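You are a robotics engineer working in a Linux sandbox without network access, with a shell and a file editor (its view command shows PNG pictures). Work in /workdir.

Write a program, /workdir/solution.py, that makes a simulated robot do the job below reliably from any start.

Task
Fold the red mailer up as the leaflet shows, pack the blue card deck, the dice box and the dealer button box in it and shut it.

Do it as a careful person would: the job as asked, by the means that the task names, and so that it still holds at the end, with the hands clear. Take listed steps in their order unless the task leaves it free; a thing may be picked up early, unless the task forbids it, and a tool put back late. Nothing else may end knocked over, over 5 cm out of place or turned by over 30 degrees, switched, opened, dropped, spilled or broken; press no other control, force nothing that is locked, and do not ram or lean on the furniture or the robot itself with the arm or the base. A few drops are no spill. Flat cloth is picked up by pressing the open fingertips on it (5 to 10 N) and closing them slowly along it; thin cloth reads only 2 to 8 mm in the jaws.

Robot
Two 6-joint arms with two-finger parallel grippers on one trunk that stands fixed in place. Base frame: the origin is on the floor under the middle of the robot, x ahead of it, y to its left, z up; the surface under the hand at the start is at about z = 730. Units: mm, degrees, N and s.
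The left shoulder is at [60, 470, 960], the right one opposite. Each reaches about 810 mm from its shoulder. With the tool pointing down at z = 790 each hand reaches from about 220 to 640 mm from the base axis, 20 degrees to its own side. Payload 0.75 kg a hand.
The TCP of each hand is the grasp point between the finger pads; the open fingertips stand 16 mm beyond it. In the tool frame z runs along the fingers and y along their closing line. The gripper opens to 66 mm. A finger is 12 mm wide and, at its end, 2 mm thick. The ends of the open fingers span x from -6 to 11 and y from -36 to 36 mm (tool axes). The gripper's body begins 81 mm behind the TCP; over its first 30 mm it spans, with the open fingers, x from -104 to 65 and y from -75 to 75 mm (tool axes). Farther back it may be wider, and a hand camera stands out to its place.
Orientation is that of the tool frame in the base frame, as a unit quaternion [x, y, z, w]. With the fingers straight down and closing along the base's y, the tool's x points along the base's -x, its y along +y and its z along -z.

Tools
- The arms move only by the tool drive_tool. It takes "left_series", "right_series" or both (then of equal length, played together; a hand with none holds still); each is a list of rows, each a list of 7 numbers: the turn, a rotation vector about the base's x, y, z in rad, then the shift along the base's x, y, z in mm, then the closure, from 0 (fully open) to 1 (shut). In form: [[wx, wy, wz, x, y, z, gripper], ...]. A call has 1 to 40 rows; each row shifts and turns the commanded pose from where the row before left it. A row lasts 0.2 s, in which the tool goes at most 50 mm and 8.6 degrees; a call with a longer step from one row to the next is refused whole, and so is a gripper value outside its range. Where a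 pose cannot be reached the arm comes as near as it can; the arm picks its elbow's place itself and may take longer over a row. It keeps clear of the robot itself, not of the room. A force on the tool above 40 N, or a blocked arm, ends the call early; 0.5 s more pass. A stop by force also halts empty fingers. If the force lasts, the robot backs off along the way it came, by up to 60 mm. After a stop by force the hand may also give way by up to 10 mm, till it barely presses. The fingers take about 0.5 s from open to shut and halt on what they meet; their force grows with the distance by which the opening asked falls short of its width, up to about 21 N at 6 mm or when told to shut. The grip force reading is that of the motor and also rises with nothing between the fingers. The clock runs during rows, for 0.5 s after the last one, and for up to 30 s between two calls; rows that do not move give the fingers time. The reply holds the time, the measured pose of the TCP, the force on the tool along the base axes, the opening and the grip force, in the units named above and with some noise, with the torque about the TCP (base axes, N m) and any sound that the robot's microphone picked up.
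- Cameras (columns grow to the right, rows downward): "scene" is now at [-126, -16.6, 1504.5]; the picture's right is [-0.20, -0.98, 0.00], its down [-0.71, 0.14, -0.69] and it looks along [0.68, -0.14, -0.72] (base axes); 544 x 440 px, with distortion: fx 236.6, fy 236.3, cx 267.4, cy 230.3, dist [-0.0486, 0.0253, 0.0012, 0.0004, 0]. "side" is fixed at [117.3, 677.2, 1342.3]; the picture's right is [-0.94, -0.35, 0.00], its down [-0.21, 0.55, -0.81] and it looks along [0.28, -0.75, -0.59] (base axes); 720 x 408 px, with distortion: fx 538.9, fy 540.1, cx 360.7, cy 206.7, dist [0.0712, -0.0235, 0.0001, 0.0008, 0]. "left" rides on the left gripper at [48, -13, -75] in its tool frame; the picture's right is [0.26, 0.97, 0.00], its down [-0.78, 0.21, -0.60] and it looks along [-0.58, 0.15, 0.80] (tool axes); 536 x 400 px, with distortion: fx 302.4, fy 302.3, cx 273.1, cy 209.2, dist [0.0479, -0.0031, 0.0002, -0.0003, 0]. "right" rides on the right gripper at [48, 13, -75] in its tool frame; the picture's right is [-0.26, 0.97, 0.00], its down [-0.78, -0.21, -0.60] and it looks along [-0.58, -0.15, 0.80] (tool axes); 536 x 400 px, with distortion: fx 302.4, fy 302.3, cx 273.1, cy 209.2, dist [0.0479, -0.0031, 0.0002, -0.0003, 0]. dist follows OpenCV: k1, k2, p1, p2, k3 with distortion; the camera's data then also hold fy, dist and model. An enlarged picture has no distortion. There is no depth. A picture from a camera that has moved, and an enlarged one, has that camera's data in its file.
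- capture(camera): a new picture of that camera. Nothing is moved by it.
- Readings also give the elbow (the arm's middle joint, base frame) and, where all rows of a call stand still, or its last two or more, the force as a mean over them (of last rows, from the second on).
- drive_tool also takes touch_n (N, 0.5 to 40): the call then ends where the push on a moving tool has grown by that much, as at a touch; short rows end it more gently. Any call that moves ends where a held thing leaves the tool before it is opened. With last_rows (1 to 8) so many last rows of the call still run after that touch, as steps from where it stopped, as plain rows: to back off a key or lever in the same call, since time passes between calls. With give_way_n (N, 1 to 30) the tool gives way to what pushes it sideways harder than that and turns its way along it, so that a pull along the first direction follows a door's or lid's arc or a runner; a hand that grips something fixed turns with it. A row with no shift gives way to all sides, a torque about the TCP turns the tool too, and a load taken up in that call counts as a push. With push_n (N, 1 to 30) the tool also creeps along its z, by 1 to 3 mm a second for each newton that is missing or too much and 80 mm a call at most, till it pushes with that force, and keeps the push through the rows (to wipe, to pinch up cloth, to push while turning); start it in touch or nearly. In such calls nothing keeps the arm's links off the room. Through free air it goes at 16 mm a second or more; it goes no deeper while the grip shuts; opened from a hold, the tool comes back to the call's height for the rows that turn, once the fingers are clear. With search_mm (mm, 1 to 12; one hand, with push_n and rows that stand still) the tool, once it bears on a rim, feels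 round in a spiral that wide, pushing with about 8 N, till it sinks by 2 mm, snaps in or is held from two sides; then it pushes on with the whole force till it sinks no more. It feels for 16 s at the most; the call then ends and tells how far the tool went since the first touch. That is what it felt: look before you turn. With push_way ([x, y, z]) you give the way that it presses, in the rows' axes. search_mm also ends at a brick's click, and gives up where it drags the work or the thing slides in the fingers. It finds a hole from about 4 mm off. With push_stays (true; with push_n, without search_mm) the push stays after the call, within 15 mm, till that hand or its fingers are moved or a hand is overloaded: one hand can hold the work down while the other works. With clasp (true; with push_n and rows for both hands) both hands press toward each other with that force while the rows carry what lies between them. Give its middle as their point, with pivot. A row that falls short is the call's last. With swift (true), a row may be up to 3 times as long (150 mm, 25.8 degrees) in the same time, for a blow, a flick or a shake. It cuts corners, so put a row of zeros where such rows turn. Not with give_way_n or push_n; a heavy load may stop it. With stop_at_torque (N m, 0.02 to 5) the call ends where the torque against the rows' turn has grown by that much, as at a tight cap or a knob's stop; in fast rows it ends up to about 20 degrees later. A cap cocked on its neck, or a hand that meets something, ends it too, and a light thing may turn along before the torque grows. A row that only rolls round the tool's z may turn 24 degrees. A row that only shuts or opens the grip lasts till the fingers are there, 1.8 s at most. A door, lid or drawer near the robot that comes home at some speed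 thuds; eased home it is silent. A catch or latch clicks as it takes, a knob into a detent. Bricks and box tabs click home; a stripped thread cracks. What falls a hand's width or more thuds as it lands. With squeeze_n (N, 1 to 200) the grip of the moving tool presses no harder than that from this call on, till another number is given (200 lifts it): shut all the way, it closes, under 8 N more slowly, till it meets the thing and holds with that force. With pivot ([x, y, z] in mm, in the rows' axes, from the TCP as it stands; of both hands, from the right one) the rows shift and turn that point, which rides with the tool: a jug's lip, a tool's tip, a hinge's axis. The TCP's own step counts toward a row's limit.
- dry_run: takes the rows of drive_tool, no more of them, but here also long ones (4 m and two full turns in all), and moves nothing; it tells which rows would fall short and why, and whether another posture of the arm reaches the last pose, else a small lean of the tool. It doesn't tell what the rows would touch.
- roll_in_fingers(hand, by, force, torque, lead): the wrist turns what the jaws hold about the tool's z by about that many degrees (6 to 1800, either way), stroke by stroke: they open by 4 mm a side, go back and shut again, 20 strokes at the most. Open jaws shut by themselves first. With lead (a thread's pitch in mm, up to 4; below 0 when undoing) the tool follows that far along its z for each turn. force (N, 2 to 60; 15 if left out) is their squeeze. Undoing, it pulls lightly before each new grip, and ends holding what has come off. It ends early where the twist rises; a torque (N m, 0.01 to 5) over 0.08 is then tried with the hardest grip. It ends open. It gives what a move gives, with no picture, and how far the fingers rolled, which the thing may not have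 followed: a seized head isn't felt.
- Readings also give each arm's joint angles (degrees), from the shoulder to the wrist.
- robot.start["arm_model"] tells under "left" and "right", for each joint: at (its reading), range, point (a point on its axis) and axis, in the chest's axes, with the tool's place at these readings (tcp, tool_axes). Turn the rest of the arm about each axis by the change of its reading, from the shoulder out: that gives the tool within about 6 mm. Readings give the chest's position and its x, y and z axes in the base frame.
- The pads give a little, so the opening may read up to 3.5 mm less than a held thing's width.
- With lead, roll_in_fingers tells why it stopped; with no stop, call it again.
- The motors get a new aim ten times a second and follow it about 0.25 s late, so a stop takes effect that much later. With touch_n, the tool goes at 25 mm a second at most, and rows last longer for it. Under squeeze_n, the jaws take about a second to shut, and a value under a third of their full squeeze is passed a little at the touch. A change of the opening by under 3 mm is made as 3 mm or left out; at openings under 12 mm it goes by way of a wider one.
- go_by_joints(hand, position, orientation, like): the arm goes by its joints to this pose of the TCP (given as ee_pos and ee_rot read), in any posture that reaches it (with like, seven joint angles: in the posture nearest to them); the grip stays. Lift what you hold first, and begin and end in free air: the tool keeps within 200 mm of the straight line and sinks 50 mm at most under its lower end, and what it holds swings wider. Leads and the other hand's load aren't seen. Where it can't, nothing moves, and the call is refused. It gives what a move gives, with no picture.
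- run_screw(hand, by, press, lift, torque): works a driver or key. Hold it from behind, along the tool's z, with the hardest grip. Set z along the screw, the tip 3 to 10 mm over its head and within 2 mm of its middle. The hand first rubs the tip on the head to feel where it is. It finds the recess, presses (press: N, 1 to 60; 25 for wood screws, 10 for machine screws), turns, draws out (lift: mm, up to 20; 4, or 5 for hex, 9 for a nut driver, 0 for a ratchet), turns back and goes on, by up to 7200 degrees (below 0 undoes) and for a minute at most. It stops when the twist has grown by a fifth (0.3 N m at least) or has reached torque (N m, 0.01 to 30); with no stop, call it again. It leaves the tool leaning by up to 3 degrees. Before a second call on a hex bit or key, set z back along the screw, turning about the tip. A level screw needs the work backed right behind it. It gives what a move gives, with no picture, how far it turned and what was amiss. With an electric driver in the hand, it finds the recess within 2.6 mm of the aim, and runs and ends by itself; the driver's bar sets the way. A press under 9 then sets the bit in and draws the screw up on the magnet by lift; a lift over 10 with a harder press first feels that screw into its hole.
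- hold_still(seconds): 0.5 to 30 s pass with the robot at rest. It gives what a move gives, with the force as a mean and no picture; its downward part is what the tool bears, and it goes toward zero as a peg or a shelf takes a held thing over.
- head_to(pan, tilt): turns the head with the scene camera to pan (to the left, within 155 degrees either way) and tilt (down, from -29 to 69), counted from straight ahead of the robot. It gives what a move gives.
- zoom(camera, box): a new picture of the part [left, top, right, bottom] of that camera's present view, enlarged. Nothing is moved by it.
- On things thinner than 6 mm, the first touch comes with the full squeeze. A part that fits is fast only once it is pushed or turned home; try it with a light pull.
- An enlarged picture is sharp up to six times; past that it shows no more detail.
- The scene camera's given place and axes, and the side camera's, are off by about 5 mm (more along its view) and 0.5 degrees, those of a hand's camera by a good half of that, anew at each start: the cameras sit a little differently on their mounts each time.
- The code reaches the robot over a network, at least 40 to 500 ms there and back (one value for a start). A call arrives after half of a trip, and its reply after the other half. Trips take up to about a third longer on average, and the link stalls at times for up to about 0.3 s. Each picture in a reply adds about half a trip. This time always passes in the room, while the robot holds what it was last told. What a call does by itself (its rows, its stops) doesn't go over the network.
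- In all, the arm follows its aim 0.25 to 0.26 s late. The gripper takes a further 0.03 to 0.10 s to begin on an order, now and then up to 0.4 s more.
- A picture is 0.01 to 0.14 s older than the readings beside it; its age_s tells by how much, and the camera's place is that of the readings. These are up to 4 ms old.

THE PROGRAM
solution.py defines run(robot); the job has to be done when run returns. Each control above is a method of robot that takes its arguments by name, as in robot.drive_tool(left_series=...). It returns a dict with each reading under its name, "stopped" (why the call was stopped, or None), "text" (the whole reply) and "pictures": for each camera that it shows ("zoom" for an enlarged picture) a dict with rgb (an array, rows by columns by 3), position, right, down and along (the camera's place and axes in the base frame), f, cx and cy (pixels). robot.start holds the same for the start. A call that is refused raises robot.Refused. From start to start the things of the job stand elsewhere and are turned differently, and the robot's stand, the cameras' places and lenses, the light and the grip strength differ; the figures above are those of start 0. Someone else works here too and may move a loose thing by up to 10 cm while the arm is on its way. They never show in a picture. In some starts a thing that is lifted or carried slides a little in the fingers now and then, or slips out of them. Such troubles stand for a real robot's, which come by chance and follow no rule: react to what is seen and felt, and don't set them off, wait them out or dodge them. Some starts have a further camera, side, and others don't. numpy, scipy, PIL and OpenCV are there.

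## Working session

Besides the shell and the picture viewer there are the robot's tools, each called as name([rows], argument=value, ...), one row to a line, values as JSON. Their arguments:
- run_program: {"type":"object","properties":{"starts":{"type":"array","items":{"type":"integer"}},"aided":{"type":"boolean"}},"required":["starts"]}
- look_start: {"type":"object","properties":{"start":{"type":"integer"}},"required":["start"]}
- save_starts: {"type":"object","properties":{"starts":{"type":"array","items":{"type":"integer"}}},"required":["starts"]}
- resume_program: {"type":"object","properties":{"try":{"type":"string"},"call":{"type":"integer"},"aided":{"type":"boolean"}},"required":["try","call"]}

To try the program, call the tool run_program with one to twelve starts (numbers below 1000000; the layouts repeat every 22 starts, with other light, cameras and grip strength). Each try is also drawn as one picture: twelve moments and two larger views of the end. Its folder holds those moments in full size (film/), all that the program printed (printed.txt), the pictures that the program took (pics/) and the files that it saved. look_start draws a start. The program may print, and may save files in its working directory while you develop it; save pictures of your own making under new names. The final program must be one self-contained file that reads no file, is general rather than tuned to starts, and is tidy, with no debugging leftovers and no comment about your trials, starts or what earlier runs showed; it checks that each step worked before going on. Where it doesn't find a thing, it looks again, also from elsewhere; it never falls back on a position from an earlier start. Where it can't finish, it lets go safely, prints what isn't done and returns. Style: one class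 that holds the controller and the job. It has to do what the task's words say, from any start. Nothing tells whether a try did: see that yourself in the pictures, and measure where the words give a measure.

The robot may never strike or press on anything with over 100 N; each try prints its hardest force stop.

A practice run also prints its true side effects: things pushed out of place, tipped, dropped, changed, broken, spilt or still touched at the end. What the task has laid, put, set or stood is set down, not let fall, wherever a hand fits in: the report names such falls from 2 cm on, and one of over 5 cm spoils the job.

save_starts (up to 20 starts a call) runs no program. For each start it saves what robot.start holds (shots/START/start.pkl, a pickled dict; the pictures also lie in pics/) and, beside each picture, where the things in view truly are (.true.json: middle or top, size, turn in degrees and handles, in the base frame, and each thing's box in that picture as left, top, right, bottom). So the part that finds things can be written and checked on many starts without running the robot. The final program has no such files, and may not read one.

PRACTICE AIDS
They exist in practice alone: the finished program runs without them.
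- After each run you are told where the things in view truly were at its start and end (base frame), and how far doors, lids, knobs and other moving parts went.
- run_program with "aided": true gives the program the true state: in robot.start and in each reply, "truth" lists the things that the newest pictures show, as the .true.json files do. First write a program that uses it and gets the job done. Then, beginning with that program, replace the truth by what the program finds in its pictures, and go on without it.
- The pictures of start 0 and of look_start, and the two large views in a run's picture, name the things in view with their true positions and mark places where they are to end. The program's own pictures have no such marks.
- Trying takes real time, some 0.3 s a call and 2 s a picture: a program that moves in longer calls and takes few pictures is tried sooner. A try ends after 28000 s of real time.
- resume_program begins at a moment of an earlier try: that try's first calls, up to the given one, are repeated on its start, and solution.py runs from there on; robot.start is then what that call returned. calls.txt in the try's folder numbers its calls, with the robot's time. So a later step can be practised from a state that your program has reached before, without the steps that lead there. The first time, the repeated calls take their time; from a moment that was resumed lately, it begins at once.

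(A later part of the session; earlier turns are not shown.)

```bash
cd /workdir && cat src/d_job.py src/e_fold.py
```

```text
    # ---- Handling the things

    def grasp_pose(self, name, place, height, grip, short=0):
        """The waypoint with the fingertips round a thing at `place` (x, y, bearing), `height` over the table.

        The fingers lean away from the robot where its reach or the leaflet call for that."""
        bearing = wrap(place[2], 90 if THINGS[name][0] == THINGS[name][1] else 180)
        R = rot_z(np.radians(bearing)) @ frame(lean(self.slant, 0), (0, 1, 0))
        back = rot_z(np.radians(bearing))[:, 0] * short
        return np.array([*place[:2], TABLE + height]) - back - R[:, 2] * TIP, R, grip, 0

    def holds(self, hand, name):
        return abs(self.width(hand) - THINGS[name][1] + 1.5) < 5

    def pick(self, name, hand):
        """Takes a thing from the table across its width, looking at it on the way down; tells if it is held."""
        wide = max(0, 1 - (THINGS[name][1] + 22) / OPENING)

        def over(height, grip=wide, short=0):
            return self.grasp_pose(name, self.things[name], height, grip, short)

        for height, span, tolerance in ((105, 30, 5), (42, 14, 2)):
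            self.goto({hand: [over(height, short=height * np.radians(self.slant + 14))]}, tolerance)
            x, y, bearing = self.things[name]
            score, place = match_thing(self.capture(hand), name, np.array([x, y, TABLE + THINGS[name][2]]),
                                       span, 1, bearing + np.arange(-9, 10, 1.5))
            if score < LIKENESS[name]:
                return False
            self.things[name] = place
        self.goto({hand: [over(27)]}, 1.5, speed=8)
        self.exits[hand] = [over(4, 0), over(4, 0), over(45, 0)]
        self.move({hand: [over(4)]}, speed=6)
        if self.miss(hand)[2] > 6:
            return False
        self.move({hand: [over(4, 1)]}, rest=3)
        self.move({hand: [over(20, 1)]}, speed=8)
        return self.holds(hand, name)

    def in_the_way(self, name):
        x, y = self.things[name][:2]
        return not (x > 505 and (y > 360 or y < -310))

    def clear_table(self):
        """Sets the things down out of the way of the folding."""
        for name in THINGS:
            self.find_thing(name)
        for name in filter(self.in_the_way, THINGS):
            x, y, _ = self.things[name]
            hand = 'left' if y > 0 else 'right'
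            self.slant = np.interp(np.hypot(x - 60, abs(y) - 470), [430, 520], [0, 16])
            if self.pick(name, hand):
                others = [place[:2] for other, place in self.things.items() if other != name]
                slots = [np.array([540, SIDE[hand] * y, 0]) for y in range(400 if hand == 'left' else 345, 580, 20)]
                slot = max(slots, key=lambda slot: min(100, *(np.linalg.norm(slot[:2] - other) for other in others)))
                self.goto({hand: [self.grasp_pose(name, place, 36, 1) for place in (self.things[name], slot)]}, 6, speed=20)
                self.exits[hand] = [self.grasp_pose(name, slot, height, 0) for height in (4, 4, 4, 45)]
                self.move({hand: [self.grasp_pose(name, slot, 4, 1)]}, speed=6, rest=1)
            self.release(hand)
            return False
        return True

    # ---- Moving the mailer

    def slide_track(self, goal, count):
        """Poses that lead the blank to the goal and keep its far edge off the leaflet."""
        def extent(heading):
            return (EDGE_AT @ rot_z(np.radians(heading))[0]).max()
        track = np.linspace(self.state[:3], goal, count)
        limit = np.maximum(FAR_LIMIT, self.state[0] + extent(self.state[2]) - 3 * np.arange(count))
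        track[:, 0] = np.minimum(track[:, 0], limit - [extent(heading) for heading in track[:, 2]])
        return track

    def press_ways(self, track):
        """For each hand, the way of a spot on the blank that it can follow all along the track; None if there is none."""
        inland = cv2.erode(AREAS.max(0), np.ones((41, 41), 'u1'))
        spots = np.array([(u, v, 0) for u in range(-100, 300, 20) for v in range(-210, 211, 20)
                          if inland[v + 320, u + 320] and not (abs(u) < 70 and 75 < abs(v) < 108)])
        ways = np.array([spots @ rot_z(np.radians(a)).T + [x, y, TABLE] for x, y, a in track])
        fits = [(ways[..., 0] > 243).all(0) & (np.linalg.norm(ways[..., :2] - [60, 470 * s], axis=2) < 590).all(0)
                for s in SIDE.values()]
        apart = (ways[:, :, None, 1] - ways[:, None, :, 1]).min(0)
        cost = np.linalg.norm((spots[:, None] + spots) / 2 - [60, 0, 0], axis=2) + 2 * np.abs(apart - 200)
        cost[~(fits[0][:, None] & fits[1] & (apart > 145))] = np.inf
        if cost.min() < np.inf:
            return {h: ways[:, k] for h, k in zip(SIDE, np.unravel_index(cost.argmin(), cost.shape))}

    def slide(self, ways):
        """Both hands press on the flat blank with their shut fingertips and lead it along their ways."""
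        def press(hand, k, height, force=0, pull=0):
            way, s = ways[hand], SIDE[hand]
            R = frame(lean(np.interp(np.linalg.norm(way[k, :2] - [60, 470 * s]), [420, 590], [8, 18]), -85 * s), (0, 1, 0))
            ahead = way[min(k + 1, len(way) - 1)] - way[max(k - 1, 0)]
            return way[k] + UP * height - R[:, 2] * TIP, R, 1, pull * ahead / (np.linalg.norm(ahead) + 0.5) - force * UP

        unmoved = self.hover({h: [press(h, 0, 80), press(h, 0, 15)] for h in SIDE})
        if unmoved:
            self.move({h: [press(h, 0, 4), press(h, 0, 3, 18)] for h in SIDE}, speed=5)
            self.move({h: [press(h, k, 3, 18, 6) for k in range(1, len(ways[h]))] for h in SIDE}, speed=50, rest=1)
        self.release(*SIDE)
        return unmoved

    def is_at(self, goal, within=20, turned=8):
        off = np.abs(goal - self.state[:3])
        return off[:2].max() < within and off[2] < turned

    def turn_blank(self):
        """Turns the blank so that its front wall faces the right hand and its lid the left."""
        self.look()
        if self.is_at(CROSSWISE, 14, 7):
            return True
        off = CROSSWISE - self.state[:3]
        off += np.clip(off, -5, 5) * [1, 1, 1.6]
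        for farthest, most in ((250, 60), (250, 40), (120, 40), (120, 20), (120, 0), (50, 0)):
            step = np.r_[off[:2] * min(1, farthest / np.linalg.norm(off[:2])), np.clip(off[2], -most, most)]
            track = self.slide_track(self.state[:3] + step, int((np.linalg.norm(step[:2]) + 2.5 * abs(step[2])) / 8) + 3)
            ways = self.press_ways(track)
            if ways:
                if self.slide(ways):
                    self.state[:3] += (track[-1] - self.state[:3]) * 0.85
                return False
        raise RuntimeError('the blank lies out of reach')

    def carry_box(self, goal):
        """Leads the mailer to the goal by its front wall."""
        def wall(angle, height, grip):
            return self.on('front', {'front': angle}, (-59 - height, -25, 0), (1, 0, 0), (0, 0, -1), grip)

        if self.hover({'right': [wall(85, 105, 0.3)]}):
            angle = max(self.angle('front'), 68)
            self.goto({'right': [wall(angle, 85, 0.3)]})
            self.move({'right': [wall(angle, 42, 0.3)]}, speed=12)
            self.move({'right': [wall(angle, 42, 1)]}, rest=3)
            start, path = self.state[:3].copy(), []
            for t in np.linspace(0, 1, 9)[1:]:
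                self.state[:3] = start + (goal - start) * t
                path.append(wall(angle + (90 - angle) * t, 42, 1))
            self.exits['right'] = [wall(88, 42, 0.4)] * 3 + [wall(88, 100, 0.4)]
            self.move({'right': path}, speed=10, spin=4, rest=1)
            self.expect({'front': 86})
        self.release('right')

    def square_up(self):
        """Turns the mailer back so that its front wall faces the robot."""
        self.look()
        if self.is_at(SQUARE, 12, 5):
            return True
        self.carry_box(SQUARE)
        return False

    # ---- Folding the walls

    def hold_floor(self, hand, u, v, fingers, closing):
        """Pins the floor to the table with the shut fingertips."""
        def over(height, force=0):
            return self.at((u, v, height), fingers, closing, force=force)

        if not self.hover({hand: [over(115)]}):
            raise InterruptedError
        self.goto({hand: [over(15)]})
        self.exits[hand] = [over(4), over(115)]
        self.move({hand: [over(4), over(3, 24)]}, speed=5)

    def gap(self, panel, edge):
        """The room between the table and a panel's edge."""
        return self.spot(panel, (*edge, -CARD / 2))[2]

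    def lift_edge(self, hand, panel, edge, bends, push):
        """Raises a flat flap by friction, with the pad of the outer finger pressed on its cut edge, till it is creased."""
        edge = np.array([*edge, 0.0])
        out = np.sign(edge) * (np.abs(edge) == np.abs(edge).max())
        fingers, closing = -UP - out * np.tan(np.radians(7)), np.abs(out) * [1, -1, 0]

        def pad(place, force=0, T=np.eye(3)):
            return self.at(place, T @ fingers, T @ closing, 0, out @ closing, force)

        flat = self.spot(panel, edge) * [1, 1, 0] + UP / 2
        self.goto({hand: [pad(flat + 7 * out + 90 * UP), pad(flat + 7 * out + 35 * UP)]}, 5, spin=8)
        self.goto({hand: [pad(flat + 7 * out + 8 * UP)]}, 1.2)
        self.move({hand: [pad(flat + 6 * out), pad(flat + 6 * out, 8), pad(flat, 8), pad(flat - out, -push * out - 8 * UP)]},
                  speed=2.5, rest=1)
        path = []
        for part in np.linspace(0, 1, 9)[1:]:
            R, p = fold(self.angles({crease: angle * part for crease, angle in bends.items()}))[panel]
            T = turn(turn_of(R) * (0.9 if panel == 'tuck' else 0.6))
            path.append(pad(R @ (edge - out - UP) + p, -push * R @ out, T))
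        self.move({hand: path}, speed=2.5, rest=1)
        loose = R @ (edge + 4 * out) + p
        clear = flat + 9 * out + loose[2] * UP
        self.move({hand: [pad(loose, 0, T), pad(clear, 0, T), pad(clear + 8 * out + 25 * UP)]}, speed=7)
        self.expect({crease: max(0, 0.45 * angle - 5) for crease, angle in bends.items()})

    def crease_flap(self, hand, panel, edge, bends):
        """Lifts a flap's edge till a finger fits under it, pushing harder each time that the pad slips."""
        for push in (15, 17, 19, 21):
            if self.gap(panel, edge) < 7:
                self.lift_edge(hand, panel, edge, bends, push)
                self.retire(hand)
                self.look({panel: (0, 30)})
        if self.gap(panel, edge) < 7:
            raise InterruptedError

    def end_finger(self, hand, place, tilt, grip=0, force=0):
        """The waypoint for the lower finger at the front wall (the right hand) or at the back wall (the left)."""
        return self.at(place, lean(tilt, 90 + 90 * SIDE[hand]), (1, 0, 0), grip, SIDE[hand], force)

    def sweep(self, hand, strokes, speed):
        """Pushes a panel over, stroke by stroke, making up for what the arm lags, while the other hand braces.

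        A stroke lists (panel, angles, point on its underside, tilt, closure, force)."""
        lead, holder = 0.0, OTHER[hand]
        for stroke in strokes:
            path = []
            for panel, angles, point, tilt, grip, force in stroke:
                R, p = fold(self.angles(angles))[panel]
                place, normal = R @ (*point, -CARD / 2) + p, R[:, 2]
                path.append(self.end_finger(hand, place + lead * normal, tilt, grip, force * normal))
            brace = -0.7 * path[-1][3] * [1, 1, 0] - 24 * UP
            self.move({hand: path, holder: [(*self.aim[holder], None, brace)]}, speed=speed, rest=1)
            lead = np.clip(lead + 0.7 * (place - self.tip(hand, SIDE[hand])) @ normal, -15, 25)

    def fold_front(self):
        """Folds the front wall far over, so that it springs back to upright."""
        self.look({'front': (0, 110), 'left front ear': (-50, 10), 'right front ear': (-50, 10)})
        if self.angle('front') > 83:
            return True
        if self.angle('front') < 4 and not self.is_at(CROSSWISE, 25, 11):
            self.turn_blank()
            return False
        self.hold_floor('left', 4, -28, lean(38, 175), (0, 1, 0))
        self.crease_flap('right', 'front', (-126.4, 30), {'front': 36})

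        def key(angle, force=4.8):
            tilt = np.interp(angle, [35, 55, 95, 150], [52, 50, 40, 28])
            return 'front', {'front': angle}, (-114, 42), tilt, np.interp(angle, [55, 95], [0, 0.5]), force

        def place(angle, out=0, up=0):
            _, angles, point, tilt, grip, _ = key(angle)
            return self.end_finger('right', self.spot('front', (*point, -CARD / 2), angles) + [-out, 0, up], tilt, grip)

        start = self.angle('front')
        under = max(start / 2, start - 25)
        self.move({'right': [place(under, 35, 70), place(under, 32, 30)]})
        self.goto({'right': [place(under, 27, 1)]}, 2)
        self.move({'right': [place(under)]}, speed=5)
        self.sweep('right', [[key(angle)] for angle in (20, 35, 55, 75, 95, 115, 135, 150, 160, 164) if angle > start], 6)
        self.move({'right': [place(130), place(105), place(70), place(70, 35, 70)],
                   'left': [(*self.aim['left'], None, 24)]}, speed=10)
        self.release(*SIDE)
        self.expect({'front': 86, 'left front ear': -32, 'right front ear': -32})
        return False

    def raise_lid(self):
        """Scoops up the tuck flap and carries lid and back wall up with it."""
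        self.crease_flap('left', 'tuck', (303, 0), {'lid': 3, 'tuck': 40})
        low = self.gap('tuck', (303, 0)) / 2

        def key(angle):
            return 'tuck', {'back': angle, 'lid': min(angle, 11), 'tuck': 18}, (275, 0), min(60, 54 + angle / 2), 0, 1.3

        start = self.angle('back')
        edge = self.spot('tuck', (303, 0, 0))[0]
        self.move({'left': [self.end_finger('left', (edge + 20, 0, low + up), 50) for up in (80, 30)]})
        self.goto({'left': [self.end_finger('left', (edge + 14, 0, low + 1), 52)]}, 2)
        self.move({'left': [self.end_finger('left', (edge - 18, 0, low - 1), 52)]}, speed=6)
        self.sweep('left', [[key(angle) for angle in stroke if angle > start - 5]
                            for stroke in ((2, 6, 12, 25), (40, 55, 70, 85))], 15)
        down = [self.spot('tuck', (275, 0, 0), {'back': back, 'lid': lid, 'tuck': 16})
                for back, lid in ((70, 8), (55, 4), (40, 0), (28, 0))]
        self.move({'left': [self.end_finger('left', place, 60) for place in down + [(320, 0, 110)]]}, speed=20)
        self.expect({'back': 40, 'lid': 0, 'tuck': 12})

    def push_back_wall(self):
        """Pushes the raised back wall far over with the shut fingertips."""
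        def key(angle):
            out = np.interp(angle, [38, 60, 75, 90, 110], [90, 60, 30, 0, -8])
            tilt = np.interp(angle, [38, 60, 75, 90, 110, 128, 150], [80, 78, 72, 62, 52, 45, 38])
            force = 264 / (68 + out) * (1 + (angle > 130))
            return 'lid' if out > 0 else 'back', {'back': angle, 'lid': 0}, (127 + out, 0), tilt, 1, force

        def place(angle, out=0):
            panel, angles, point, tilt, _, _ = key(angle)
            return self.end_finger('left', self.spot(panel, (*point, -CARD / 2), angles) + [out, 0, 0], tilt, 1)

        start = self.angle('back')
        self.move({'left': [place(start, 110), place(start, 32)]})
        strokes = [[key(angle) for angle in stroke if angle > start] for stroke in ((38, 60, 75), (90, 110), (128,), (140,), (150,))]
        self.sweep('left', strokes, 8)
        self.move({'left': [place(130), place(105), place(85), place(75, 75), place(70, 150)],
                   'right': [(*self.aim['right'], None, 24)]}, speed=10)
        self.expect({'back': 72, 'lid': -14, 'tuck': 8, 'left back ear': -10, 'right back ear': -10})

    def fold_back(self):
        """Folds the back wall, with the lid on it, far over, so that it springs back to nearly upright."""
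        self.look({'back': (0, 100), 'lid': (-30, 20), 'front': (55, 100)})
        if self.angle('back') > 60:
            return True
        if not self.is_at(CROSSWISE, 25, 11):
            self.carry_box(CROSSWISE)
            return False
        self.hold_floor('right', -24, 0, -UP, (0, -1, 0))
        self.exits['right'].insert(0, self.at((-24, 0, 3), lean(8, 0), (0, -1, 0), force=20))
        self.move({'right': [self.at((-24, 0, 3), lean(40, 0), (0, -1, 0), force=24)]}, spin=4)
        self.expect({'front': 55})
        if self.angle('back') < 25:
            self.raise_lid()
            self.look({'back': (0, 60), 'lid': (-15, 15)})
        if self.angle('back') >= 25:
            self.push_back_wall()
        self.release(*SIDE)
        self.expect({'front': 74})
        return False

    def push_ear(self, hand, wall):
        """Sweeps an ear far over into the box with the shut fingertips, low down so that its wall doesn't give."""
        s, end, ear = SIDE[hand], 1 if wall == 'back' else -1, f'{hand} {wall} ear'
        keys = np.transpose([(0, 46, -90, 0), (50, 42, -88, 0), (90, 24, -85, 25), (120, 17, -40, 55), (160, 25, -25, 75)]
                            if wall == 'back' else [(-25, 20, -90, 0), (10, 42, -90, 0), (35, 42, -90, 0),
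                                                    (70, 32, -95, 30), (110, 26, -125, 70), (160, 27, -152, 90)])
        start, upright = self.angle(ear), max(self.angle(wall), 78)

        def finger(angle, place=None):
            tilt, toward, roll = (np.interp(angle, keys[0], column) for column in keys[1:])
            slope = np.interp(angle, [min(start, 29), 30, 90, 160], [self.angle(wall), upright, upright, 70])
            if place is None:
                place = self.spot(ear, (end * 81, s * 138, 0), {wall: slope, ear: angle})
            return self.at(place, lean(tilt, toward * s), rot_z(s * np.radians(roll))[:, 1])

        corner = self.spot(ear, (end * 109, s * 151, 0))
        p, R, _, _ = finger(start - 6, (corner[0] + end * 28, s * 138, 24))
        self.goto({hand: [self.at((-10, s * 190, 110), lean(25, -90 * s), (0, 1, 0)), (p - 60 * R[:, 2], R, 1, 0)]}, 8)
        self.goto({hand: [(p, R, 1, 0)]}, 5)
        self.move({hand: [finger(angle) for angle in np.linspace(start - 6, 162, 10)]}, speed=9, rest=1)
        p, R = self.aim[hand]
        p = p + self.point((-end * 10, 0, 0)) - self.point((0, 0, 0))
        self.move({hand: [(p - 15 * R[:, 2], R, 1, 0), (p + 90 * UP, R, 1, 0)]}, speed=15)
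        self.expect({ear: 85})

    def pin_floor(self, hand):
        self.hold_floor(hand, 0, 34 * SIDE[hand], lean(24, -90 * SIDE[hand]), (-SIDE[hand], 0, 0))

    def fold_ears(self):
        self.look({'front': (55, 95), **{f'{hand} {wall} ear': (-45, 110) for hand in SIDE for wall in ('front', 'back')}})
        for hand in SIDE:
            walls = [wall for wall in ('front', 'back') if self.angle(f'{hand} {wall} ear') < 74]
            if walls and not self.is_at(SQUARE):
                self.carry_box(SQUARE)
            elif walls:
                self.pin_floor(OTHER[hand])
                for wall in walls:
                    self.push_ear(hand, wall)
                self.release(hand, OTHER[hand])
            if walls:
                return False
        return True
```

```bash
cd /workdir && cat src/f_walls.py src/z_end.py src/dev_tail.py
```

```text
    # ---- Rolling the side walls in

    def side_finger(self, hand, v, w, tilt, grip=0, outer=False, force=0, back=0):
        """The waypoint for the inner or the outer fingertip at this hand's side wall; the tool leans out by `tilt`."""
        s = SIDE[hand]
        roll = rot_x(-s * np.radians(tilt))
        return self.at((-11, s * v, w), roll @ lean(back, 0), roll[:, 1], grip, s if outer else -s, force)

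    def side_angles(self, hand, outer, knee):
        top = np.interp(knee, [0, 35, 70, 120, 150, 180], [0, 10, 35, 70, 95, 90])
        return {hand + ' outer': outer, hand + ' top': top, hand + ' inner': knee - top}

    def on_flap(self, hand, outer, knee, out):
        """v and w of the point under the inner wall that lies `out` from its crease."""
        s = SIDE[hand]
        _, v, w = self.spot(hand + ' inner', (0, s * (173 + out), -2.5), self.side_angles(hand, outer, knee))
        return s * v, w

    def nudge_front(self):
        """Pushes the front wall upright, so that its ears lie low enough for the side wall to roll over them."""
        def finger(u, w):
            return self.at((u, -50, w), lean(8, 90), (0, 1, 0))

        self.move({'right': [finger(-125, 115), finger(-118, 45), finger(-90, 45)]})
        self.move({'right': [finger(-62, 45)]}, speed=6, rest=1)
        self.move({'right': [finger(-85, 55), finger(-85, 115)]})
        self.expect({'front': 85})

    def raise_side(self, hand):
        """Scoops a side flap up to the upright, which creases it to stand at about half of that."""
        s, panel = SIDE[hand], hand + ' inner'
        self.crease_flap(hand, panel, (0, s * 240), {hand + ' top': 17, panel: 31})
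        _, edge, low = self.spot(panel, (0, s * 240, -CARD / 2)) * [1, s, 0.5]

        def scoop(v, w, tilt):
            return self.side_finger(hand, v, w, tilt, outer=True)

        self.move({hand: [scoop(edge + 20, low + 75, 30), scoop(edge + 19, low + 32, 50)]})
        self.goto({hand: [scoop(edge + 14, low + 1, 52)]}, 2)
        self.move({hand: [scoop(edge - 20, low, 52)]}, speed=6)
        arc = ((5, 18), (20, 25), (40, 25), (60, 25), (80, 28), (90, 35), (70, 25), (45, 18))
        self.move({hand: [scoop(*self.on_flap(hand, *bend, 45), 58) for bend in arc]}, speed=14)
        self.move({hand: [scoop(225, 85, 60), scoop(260, 80, 62)]}, speed=20)
        self.expect(self.side_angles(hand, 45, 15))

    def hold_lid(self):
        """The left hand pinches lid and wing, stands the back wall upright and presses the mailer down."""
        def lid(back, bend, v, grip, force=0):
            return self.on('lid', {'back': back, 'lid': bend}, (182, v, 0), (0, -1, 0), (0, 0, -1), grip, force=force)

        back, bend = self.angle('back'), self.angle('lid')
        self.goto({'left': [lid(back, bend, 230, 0), lid(back, bend, 175, 0)]}, 4, spin=8)
        self.move({'left': [lid(back, bend, 72, 0)]}, speed=15)
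        self.move({'left': [lid(back, bend, 72, 1)]}, rest=3)
        self.exits['left'] = [lid(91, -9, 72, 1)] + [lid(91, -9, 72, 0.3)] * 3 + [lid(91, -9, 200, 0.3)]
        self.move({'left': [lid(*np.add((back, bend), np.subtract((95, -11), (back, bend)) * t), 72, 1)
                            for t in (0.35, 0.7, 1)] + [lid(95, -11, 72, 1, 18)]}, speed=8, rest=1)
        self.expect({'back': 90, 'lid': -10})

    def hold_right_wall(self):
        def wall(v, w, grip, force=0):
            return self.side_finger('right', v, w, 0, grip, force=force, back=16)

        if not self.hover({'right': [wall(80, 110, 0.55)]}):
            raise InterruptedError
        self.move({'right': [wall(80, 22, 0.55)]}, speed=12)
        self.exits['right'] = [wall(95, 22, 1)] + [wall(80, 22, 0.55)] * 3 + [wall(80, 100, 0.55)]
        self.move({'right': [wall(95, 22, 1)] * 4 + [wall(95, 21, 1, 16)]}, rest=1)

    def bend_knee(self, hand):
        """The inner finger rolls the inner wall down into the box while the outer finger backs the outer wall."""
        def roll(knee, out, tilt, back=16, firm=False):
            v, w = self.on_flap(hand, 90, knee, out)
            grip = max(0, 1 - (100.5 - v) / np.cos(np.radians(tilt)) / OPENING)
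            force = np.array([0, -2 * SIDE[hand], -130 / (out + 5) * np.sin(np.radians(knee))]) * firm
            return self.side_finger(hand, v, w, tilt, grip, force=force, back=back)

        self.exits[hand] = [self.side_finger(hand, 80, 130, 10, 0.3, back=10)]
        self.move({hand: [self.side_finger(hand, 225, 100, 62)]}, speed=20)
        self.move({hand: [self.side_finger(hand, *self.on_flap(hand, *key), 61)
                          for key in ((40, 15, 32), (55, 20, 29), (72, 25, 27), (90, 30, 25))]}, speed=12)
        self.move({hand: [roll(45, 27, 54, 0), roll(60, 29, 47, 1), roll(75, 32, 38, 3), roll(90, 35, 28, 7),
                          roll(105, 39, 19, 12), roll(118, 42, 11)]}, speed=4)
        self.move({hand: [roll(100, 42, 11), roll(90, 30, 11), roll(90, 18, 11)]}, speed=4)
        self.move({hand: [roll(*key, firm=True) for key in ((105, 19, 10), (120, 21, 8), (135, 24, 4), (150, 27, 0))]},
                  speed=3)

    def latch_side(self, hand):
        """Pinches the doubled wall shut, then strokes it down till its tabs click into the floor, and presses it home."""
        def inner(v, w, grip, force=0, tilt=-2):
            return self.side_finger(hand, v, w, tilt, grip, force=force, back=16)

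        self.move({hand: [inner(74, 44, 0.6, tilt=0), inner(62, 30, 0.4), inner(60, 10, 0.38)]}, speed=6, rest=1)
        self.exits[hand] = [inner(78, 24, 0.55)] * 3 + [inner(78, 95, 0.55)]
        for _ in range(3):
            self.move({hand: [inner(94, 11, 1)]}, rest=4)
            if self.width(hand) < 11:
                break
            self.move({hand: [inner(78, 10, 0.62)]}, rest=1)
        for squeeze in (12, 15, 17):
            if self.clicks:
                break
            self.move({hand: [inner(85, 12, 0.7), inner(85, 36, 0.7)]}, speed=6, rest=1, squeeze_n=200)
            self.move({hand: [inner(94, 36, 1)]}, rest=5, squeeze_n=16)
            self.move({hand: [inner(94, w, 1, 1.7 * squeeze) for w in (33, 22)]}, speed=1.5, squeeze_n=squeeze)
        self.move({hand: [inner(94, 24, 1), inner(83, 24, 0.65)]}, rest=1, squeeze_n=200)
        self.move({hand: [inner(83, 88, 0.65, tilt=0)]}, speed=12)
        self.exits[hand] = [inner(92.5, 95, 1, tilt=0)]
        self.goto({hand: [inner(92.5, 88, 1, tilt=0)]}, 1.5)
        for force in (22, 26, 28):
            self.move({hand: [inner(92.5, 80, 1, tilt=0), inner(92.5, 73, 1, tilt=0), inner(92.5, 72, 1, force, tilt=0)]},
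                      speed=4, rest=2)
            if self.clicks > 1:
                break
        self.expect({hand + ' outer': 90, hand + ' top': 87, hand + ' inner': 93, 'front': 90,
                     hand + ' front ear': 90, hand + ' back ear': 90})

    def roll_side(self, hand):
        """Rolls a side wall over its two ears and locks it in the floor."""
        self.look({hand + ' outer': (0, 95), hand + ' inner': (0, 110)})
        if self.angle(hand + ' outer') > 80:
            self.expect({hand + ' outer': 90, hand + ' top': 87, hand + ' inner': 93, 'front': 89, 'back': 89,
                         hand + ' front ear': 90, hand + ' back ear': 90}, 0.05)
            return True
        if not self.is_at(SQUARE):
            self.carry_box(SQUARE)
            return False
        self.clicks = 0
        if hand == 'right':
            self.pin_floor('left')
            self.nudge_front()
        else:
            self.hold_right_wall()
        if self.angle(hand + ' outer') < 25:
            self.raise_side(hand)
        if hand == 'right':
            self.release('left')
            self.look({'back': (45, 95)})
            self.hold_lid()
        self.look({hand + ' outer': (0, 95)})
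        if self.angle(hand + ' outer') >= 25:
            self.bend_knee(hand)
            self.latch_side(hand)
        self.release(hand)
        self.release(OTHER[hand])
        return False

    # ---- Packing

    def seen_in_box(self, view, name, berth, span):
        """The thing's place in the mailer's axes, if the view shows it near this berth."""
        middle = self.point(np.add(berth, UP * THINGS[name][2]))
        angles = [self.state[2] + quarter + off for quarter in range(0, 360, 90) for off in range(-15, 16, 5)]
        score, place = match_thing(view, name, middle, span, 1.5, angles)
        return self.local([*place[:2], middle[2]]) if score > LIKENESS[name] - 0.1 else None

    def pack(self, name):
        """Sets a thing down in the mailer, clear of where the wings and the tuck flap go."""
        self.look()
        if self.seen_in_box(self.mailer_view(), name, BERTHS[name], 30) is not None:
            return True
        if not self.is_at(SQUARE):
            self.carry_box(SQUARE)
            return False
        hand = 'left' if self.find_thing(name)[1] > 0 else 'right'
        s, (_, v, rest), self.slant = SIDE[hand], BERTHS[name], 21

        def carry(u, v, w, grip=1, force=0):
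            return self.at((u, v, w), lean(self.slant, 0), (0, 1, 0), grip, force=force)

        if self.pick(name, hand):
            self.move({hand: [carry(40, s * 250, 25), carry(-8, s * 195, 30)]}, speed=20)
            self.look()
            self.exits[hand] = [carry(-8, s * 195, 4)] + [carry(-8, s * 195, 4, 0)] * 3 + [carry(-8, s * 195, 60, 0)]
            if self.holds(hand, name):
                self.goto({hand: [carry(-10, s * 190, 95), carry(-4, v, 95)]}, 2, speed=20)
                grip = max(0, 1 - (THINGS[name][1] + 10) / OPENING)
                self.exits[hand] = [carry(0, v, rest + 4, grip)] * 3 + [carry(-2, v, rest + 35, grip), carry(-6, v, 105, grip),
                                                                        carry(-20, s * 200, 130, grip)]
                self.goto({hand: [carry(0, v, rest + 25)]}, 1.5, speed=10)
                self.move({hand: [carry(0, v, rest + 4), carry(0, v, rest + 3, 1, 3)]}, speed=5, rest=1)
        self.release(hand)
        return False

    # ---- Shutting the lid

    def hold_front(self, hand):
        """Pinches the front wall and presses the mailer down."""
        s = SIDE[hand]

        def wall(w, grip, force=0, u=-59, v=0):
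            return self.at((u, v, w), lean(22, -90 * s), (-s, 0, 0), grip, force=force)

        if not self.hover({hand: [wall(115, 0.55, u=-70, v=200 * s), wall(105, 0.55)]}):
            raise InterruptedError
        self.move({hand: [wall(42, 0.55)]}, speed=12)
        self.exits[hand] = [wall(42, 1)] + [wall(42, 0.55)] * 3 + [wall(100, 0.55), wall(115, 0.55, u=-70, v=200 * s)]
        self.move({hand: [wall(42, 1)] * 4 + [wall(41, 1, 20)]}, rest=1)

    def fold_tuck(self):
        """The right hand pinches the tuck flap from the side and rolls it far over."""
        start, bend = self.angle('tuck'), self.angle('lid')

        def tuck(angle, v, grip):
            return self.on('tuck', {'lid': bend, 'tuck': angle}, (281.5, -v, 0), (0, 1, 0), (0, 0, -1), grip)

        self.goto({'right': [tuck(start, 200, 0.2), tuck(start, 110, 0.2)]}, 4, spin=8)
        self.move({'right': [tuck(start, 61, 0.2)]}, speed=15)
        self.move({'right': [tuck(start, 61, 1)]}, rest=3)
        self.exits['right'] = [tuck(62, 61, 0.5)] * 3 + [tuck(62, 200, 0.5)]
        self.move({'right': [tuck(angle, 61, 1) for angle in (*np.linspace(start, 120, 7), 120, 100, 80, 62)]}, speed=8)
        self.release('right')
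        self.expect({'tuck': 61})

    def fold_wing(self, hand):
        """Pushes a wing round with one finger and pinches it flat on the lid."""
        s, bend = SIDE[hand], self.angle('lid')

        def finger(v, off, grip=0, along=55, front=True, give=0):
            return self.on('lid', {'lid': bend + give}, (127 + along, s * v, off), (0, -s, 0), (0, 0, -s), grip, -s * front)

        path = []
        for angle in (0, 20, 40, 60, 80, 100, 120, 140, 155):
            v, off, _ = rot_z(np.radians(angle)) @ (np.interp(angle, [0, 90, 155], [43, 38, 30]), -2.5, 0)
            path.append(finger(87 + v, off, along=np.interp(angle, [0, 100], [46, 55]),
                               give=np.interp(angle, [0, 20, 60, 100, 150], [0, 7, 5, 0, -6])))
        self.goto({hand: [finger(210, -22, along=50), finger(130, -20, along=46)]}, 4, spin=8)
        self.move({hand: path}, speed=8)
        self.exits[hand] = [finger(63, 2, front=False)] * 4 + [finger(200, 2, front=False)]
        self.move({hand: [finger(63, 2, 1)]}, rest=4)
        self.release(hand)
        self.expect({hand + ' wing': 93})

    def fold_flaps(self):
        """Folds the tuck flap and both wings of the lid in."""
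        self.look({'lid': (-30, 20), 'tuck': (0, 90), 'left wing': (0, 110), 'right wing': (0, 110)})
        tuck, right, left = self.angle('tuck') < 48, self.angle('right wing') < 80, self.angle('left wing') < 80
        if not (tuck or right or left):
            return True
        if not self.is_at(SQUARE):
            self.carry_box(SQUARE)
        elif tuck or right:
            self.hold_front('left')
            if tuck:
                self.fold_tuck()
                self.look({'lid': (-30, 20)})
            if right:
                self.fold_wing('right')
            self.release('left')
        else:
            self.hold_front('right')
            self.fold_wing('left')
            self.release('right')
        return False

    def look_at_lid(self):
        """Looks at the lid from the side as well, since from the head a half open lid looks shut."""
        self.move({'right': [self.at((55, -250, 205), (0.34, 0.93, -0.25), (0.76, -0.37, -0.54), 0)]}, speed=30, spin=8, rest=2)
        self.look({'lid': (-30, 95), 'tuck': (30, 100)}, ['right'])

    def lid_grip(self, angle, grip=1, v=58, off=2, load=False):
        """The waypoint for the right hand round lid and wing; with `load` it bears the crease and keeps the box down."""
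        force = load * 3.8 / np.sin(np.radians(max(angle, 20)))
        return self.on('lid', {'lid': angle}, (199, -v, off), (-0.47, 1, 0), (0, 0, -1), grip, force=force)

    def lower_lid(self):
        """The right hand pinches the lid and rolls it to where the tuck flap can still swing over the front wall."""
        start = self.angle('lid')
        wide = 0 if start < 35 else 0.35
        if start < 5:
            self.hold_front('left')
        self.goto({'right': [self.lid_grip(start, wide, v) for v in (240, 130)]}, spin=8)
        self.move({'right': [self.lid_grip(start, wide)]}, speed=8)
        self.exits['right'] = [self.lid_grip(start, wide)] * 3 + [self.lid_grip(start, wide, 200)]
        self.move({'right': [self.lid_grip(start)] * 5 + [self.lid_grip(start + 2, load=True)]})
        if start < 5:
            self.release('left')
        self.exits['right'] = [self.lid_grip(48, 0.6)] * 3 + [self.lid_grip(48, 0.6, 200)]
        self.move({'right': [self.lid_grip(angle, load=True) for angle in np.linspace(start + 2, 48, 6)]}, speed=7, spin=4, rest=1)
        self.expect({'right wing': 172, 'lid': np.degrees(np.arccos((self.tip('right')[2] - 68) / 72))}, 1)

    def tuck_in(self):
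        """The left hand bends the tuck flap in and keeps it there till it has passed behind the front wall."""
        def tuck(lid, angle, out=38, off=0, force=0):
            R, p = fold(self.angles({'lid': lid, 'tuck': angle}))['tuck']
            return self.at(R @ (241.5 + out, -32, -2.5 - off) + p, lean(42, 0), (0, 1, 0), force=R[:, 2] * force)

        lid, start = self.angle('lid'), self.angle('tuck')
        self.goto({'left': [self.at((-135, 30, 145), lean(35, 0), (0, 1, 0)), tuck(lid, start, off=22)]}, 2.5)
        self.move({'left': [tuck(lid, angle, force=angle / 20) for angle in np.linspace(start, 124, 6)]}, speed=6, rest=1)
        keys = ((lid + 5, 124), (60, 123), (66, 120))
        self.move({'right': [self.lid_grip(angle, load=True) for angle, _ in keys],
                   'left': [tuck(*key, force=6) for key in keys]}, speed=3, rest=1)
        self.exits['right'] = [self.lid_grip(66)] + [self.lid_grip(66, 0.75, off=3)] * 3 + [self.lid_grip(66, 0.75, 170, 0)]
        self.move({'left': [tuck(66, 112, 30, 25), tuck(66, 112, -30, 30)]}, speed=10)

    def shut_lid(self):
        """Rolls the lid down, tucks its flap in and presses it shut."""
        def top(angle, off=0, force=0):
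            return self.at(self.spot('lid', (225, 0, -2.5 - off), {'lid': angle}), lean(8, -60), (0, 1, 0), force=force)

        self.look_at_lid()
        self.retire('right')
        if self.angle('lid') > 86:
            return True
        if not self.is_at(SQUARE) and self.angle('lid') < 5:
            self.carry_box(SQUARE)
            return False
        self.lower_lid()
        self.look({'tuck': (30, 100)})
        self.tuck_in()
        self.move({'left': [top(66, 25)]}, speed=10)
        self.move({'left': [top(66, 0, 2)]}, speed=5)
        self.expect({'lid': 80, 'tuck': 80, 'left wing': 93, 'right wing': 95})
        self.move({'right': self.exits.pop('right')}, speed=45)
        self.retire('right')
        self.exits['left'] = [top(90), top(90, 60)]
        self.move({'left': [top(angle, 0, force) for angle, force in ((74, 4), (81, 5), (87, 5), (90, 8), (90, 15))]},
                  speed=4, rest=2)
        self.release('left')
        return False

    # ---- The job

    def plan(self):
        """The steps. Each looks at how things stand, tells if it is done, and if not, makes one attempt."""
        return [('finding the mailer', self.calibrate),
                ('clearing the table', self.clear_table),
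                ('turning the blank', self.turn_blank),
                ('the front wall', self.fold_front),
                ('the back wall', self.fold_back),
                ('turning the mailer back', self.square_up),
                ('the ears', self.fold_ears),
                *((f'the {hand} wall', partial(self.roll_side, hand)) for hand in ('right', 'left')),
                *((f'packing the {name}', partial(self.pack, name)) for name in THINGS),
                ('the wings and the tuck flap', self.fold_flaps),
                ('shutting the lid', self.shut_lid)]

    def let_go(self):
        for hand in sorted(SIDE, key=lambda hand: hand in self.exits):
            for _ in range(3):
                try:
                    self.release(hand)
                    break
                except InterruptedError:
                    continue

    def persist(self, step):
        for _ in range(10):
            try:
                if step():
                    return
            except InterruptedError:
                self.let_go()
        raise RuntimeError('no attempt worked')

    def work(self):
        plan = self.plan()
        for k, (_, step) in enumerate(plan):
            try:
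                self.persist(step)
            except RuntimeError as trouble:
                self.let_go()
                print(f'Stopped: {trouble}. Not done: ' + ', '.join(name for name, _ in plan[k:]) + '.')
                return
        print('The mailer is folded, packed and shut.')


def run(robot):
    Packer(robot).work()


# ======== development only
import pickle, time, sys, traceback
np.set_printoptions(precision=1, suppress=True, linewidth=220)
SHORT = [''.join(w[0].upper() for w in c.split()) if ' ' in c else {'front':'F','back':'B','lid':'LID','tuck':'TK'}[c] for c in CREASES]
def truth_state(T):
    x = np.full(19, np.nan)
    for t in T or []:
        if t['name'] == 'red mailer': x[:3] = *t['centre'][:2], wrap(t['yaw'] + 90)
        elif 'now' in t and t['name'].startswith('red mailer'):
            n = t['name'][11:].replace('tuck flap', 'tuck').replace(' lid wing', ' wing').replace(' wall top', ' top').replace(' wall', '')
            x[3 + CREASES.index(n)] = t['now']
    return x
class Spy:
    def __init__(s, robot, job):
        s.r, s.job, s.start, s.Refused, s.calls, s.truth, s.pics = robot, job, robot.start, robot.Refused, 0, robot.start.get('truth'), 0
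    def call(s, name, **k):
        s.calls += 1
        try: r = getattr(s.r, name)(**k)
        except s.Refused as e:
            s.job.say('  !! refused', name, str(e)[:200]); raise
        s.truth = r.get('truth', s.truth)
        if name == 'drive_tool':
            extra = [l for l in r['text'].split('\n') if l.strip() and not l.startswith(('clock', 'left_', 'right_', 'chest', 'head pan', 'stops so far')) and 'joints allow' not in l]
            if extra: s.job.say('  !!', s.calls, sys._getframe(4).f_code.co_name, sys._getframe(4).f_lineno, str(extra)[:260])
        return r
    def drive_tool(s, **k): return s.call('drive_tool', **k)
    def capture(s, **k): return s.call('capture', **k)
    def zoom(s, **k): return s.call('zoom', **k)
    def head_to(s, **k): return s.call('head_to', **k)
    def hold_still(s, **k): return s.call('hold_still', **k)
class Dev(Packer):
    def __init__(s, robot):
        s.log, s.t0 = [], time.time()
        super().__init__(Spy(robot, s))
    def say(s, *a): print(*a, file=open('say.txt', 'a'))
    def snapshot(s): return pickle.dumps({k: v for k, v in s.__dict__.items() if k not in ('robot', 'now', 'log', 't0')})
    def view(s, camera, picture):
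        s.log.append(('view', s.robot.calls, camera, dict(picture, rgb=cv2.imencode('.png', picture['rgb'][..., ::-1])[1]), s.snapshot(), {k: v for k, v in s.now.items() if k not in ('pictures', 'truth', 'arm_model')}, s.robot.truth))
        return super().view(camera, picture)
    def move(s, paths, *a, **k):
        try: return super().move(paths, *a, **k)
        finally: s.note(paths)
    def note(s, paths):
        x = truth_state(s.robot.truth)
        f = sys._getframe(2); f = [g for g in (f, f.f_back, f.f_back.f_back) if g.f_code.co_name not in ('goto', 'hover')][0]
        s.log.append(('move', s.robot.calls, f.f_code.co_name, f.f_lineno, s.now['clock'], x, s.state.copy(), {h: (s.tip(h), s.miss(h) @ rot_z(np.radians(s.state[2])), np.array(s.now[h + '_wrist_force']), s.width(h), np.degrees(s.joints(h)), h in paths) for h in SIDE}))
    def show(s, tag):
        x = truth_state(s.robot.truth); d = s.state - x
        s.say(f'{s.robot.calls:4d} t{s.now["clock"]:.0f} {tag}', s.state[:3], 'err', d[:3], ' '.join(f'{n}={a:.0f}' + (f'({e:+.0f})' if abs(e) > 2.5 else '') for n, a, e in zip(SHORT, s.state[3:], d[3:]) if abs(a) > 1 or abs(e) > 2.5))
    def settle(s, *a):
        r = super().settle(*a); s.shares = getattr(s, 'shares', []) + [round(float(r[1]), 2)]; return r
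    def look(s, *a, **k):
        s.shares = []
        try: return super().look(*a, **k)
        finally: s.show(f'look {sys._getframe(1).f_code.co_name} {s.shares}')
    def sighting(s, v):
        r = super().sighting(v)
        if not r: s.say('no sighting', v['camera'], s.robot.calls)
        return r
    def solve_errors(s, sightings):
        r = super().solve_errors(sightings)
        for c, e in s.errors.items(): s.say(c, *((np.degrees(e[:12]), e[12:18], np.degrees(e[18:])) if c in SIDE else (e[:3], np.degrees(e[3:]))))
        s.say('blank', r, s.state[:3], 'true', truth_state(s.robot.truth)[:3])
        return r
    def find_thing(s, name):
        r = super().find_thing(name); t = [t for t in s.robot.truth or [] if t['name'] == name]
        s.say(s.robot.calls, 'found', name, r, t and (t[0]['centre'], t[0]['yaw'], t[0]['tilt'])); return r
    def work(s):
        plan = s.plan(); first = 0
        if RESUME:
            first, s.robot.calls, blob = RESUME; s.__dict__.update(pickle.loads(blob))
        try:
            for k, (name, step) in list(enumerate(plan))[first:LAST]:
                s.log.append(('stage', s.robot.calls, k, s.snapshot(), s.now['clock'])); s.say(f'== {k} {name} call {s.robot.calls} real {time.time() - s.t0:.0f}')
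                s.persist(step)
            s.log.append(('stage', s.robot.calls, k + 1, s.snapshot(), s.now['clock'])); s.say(f'== END call {s.robot.calls} real {time.time() - s.t0:.0f}')
        except Exception:
            s.say('FAILED', traceback.format_exc()[-500:]); print('FAILED', k, traceback.format_exc().split('\n')[-2])
        pickle.dump(s.log, open('log.pkl', 'wb'))
def run(robot):
    Dev(robot).work()
```

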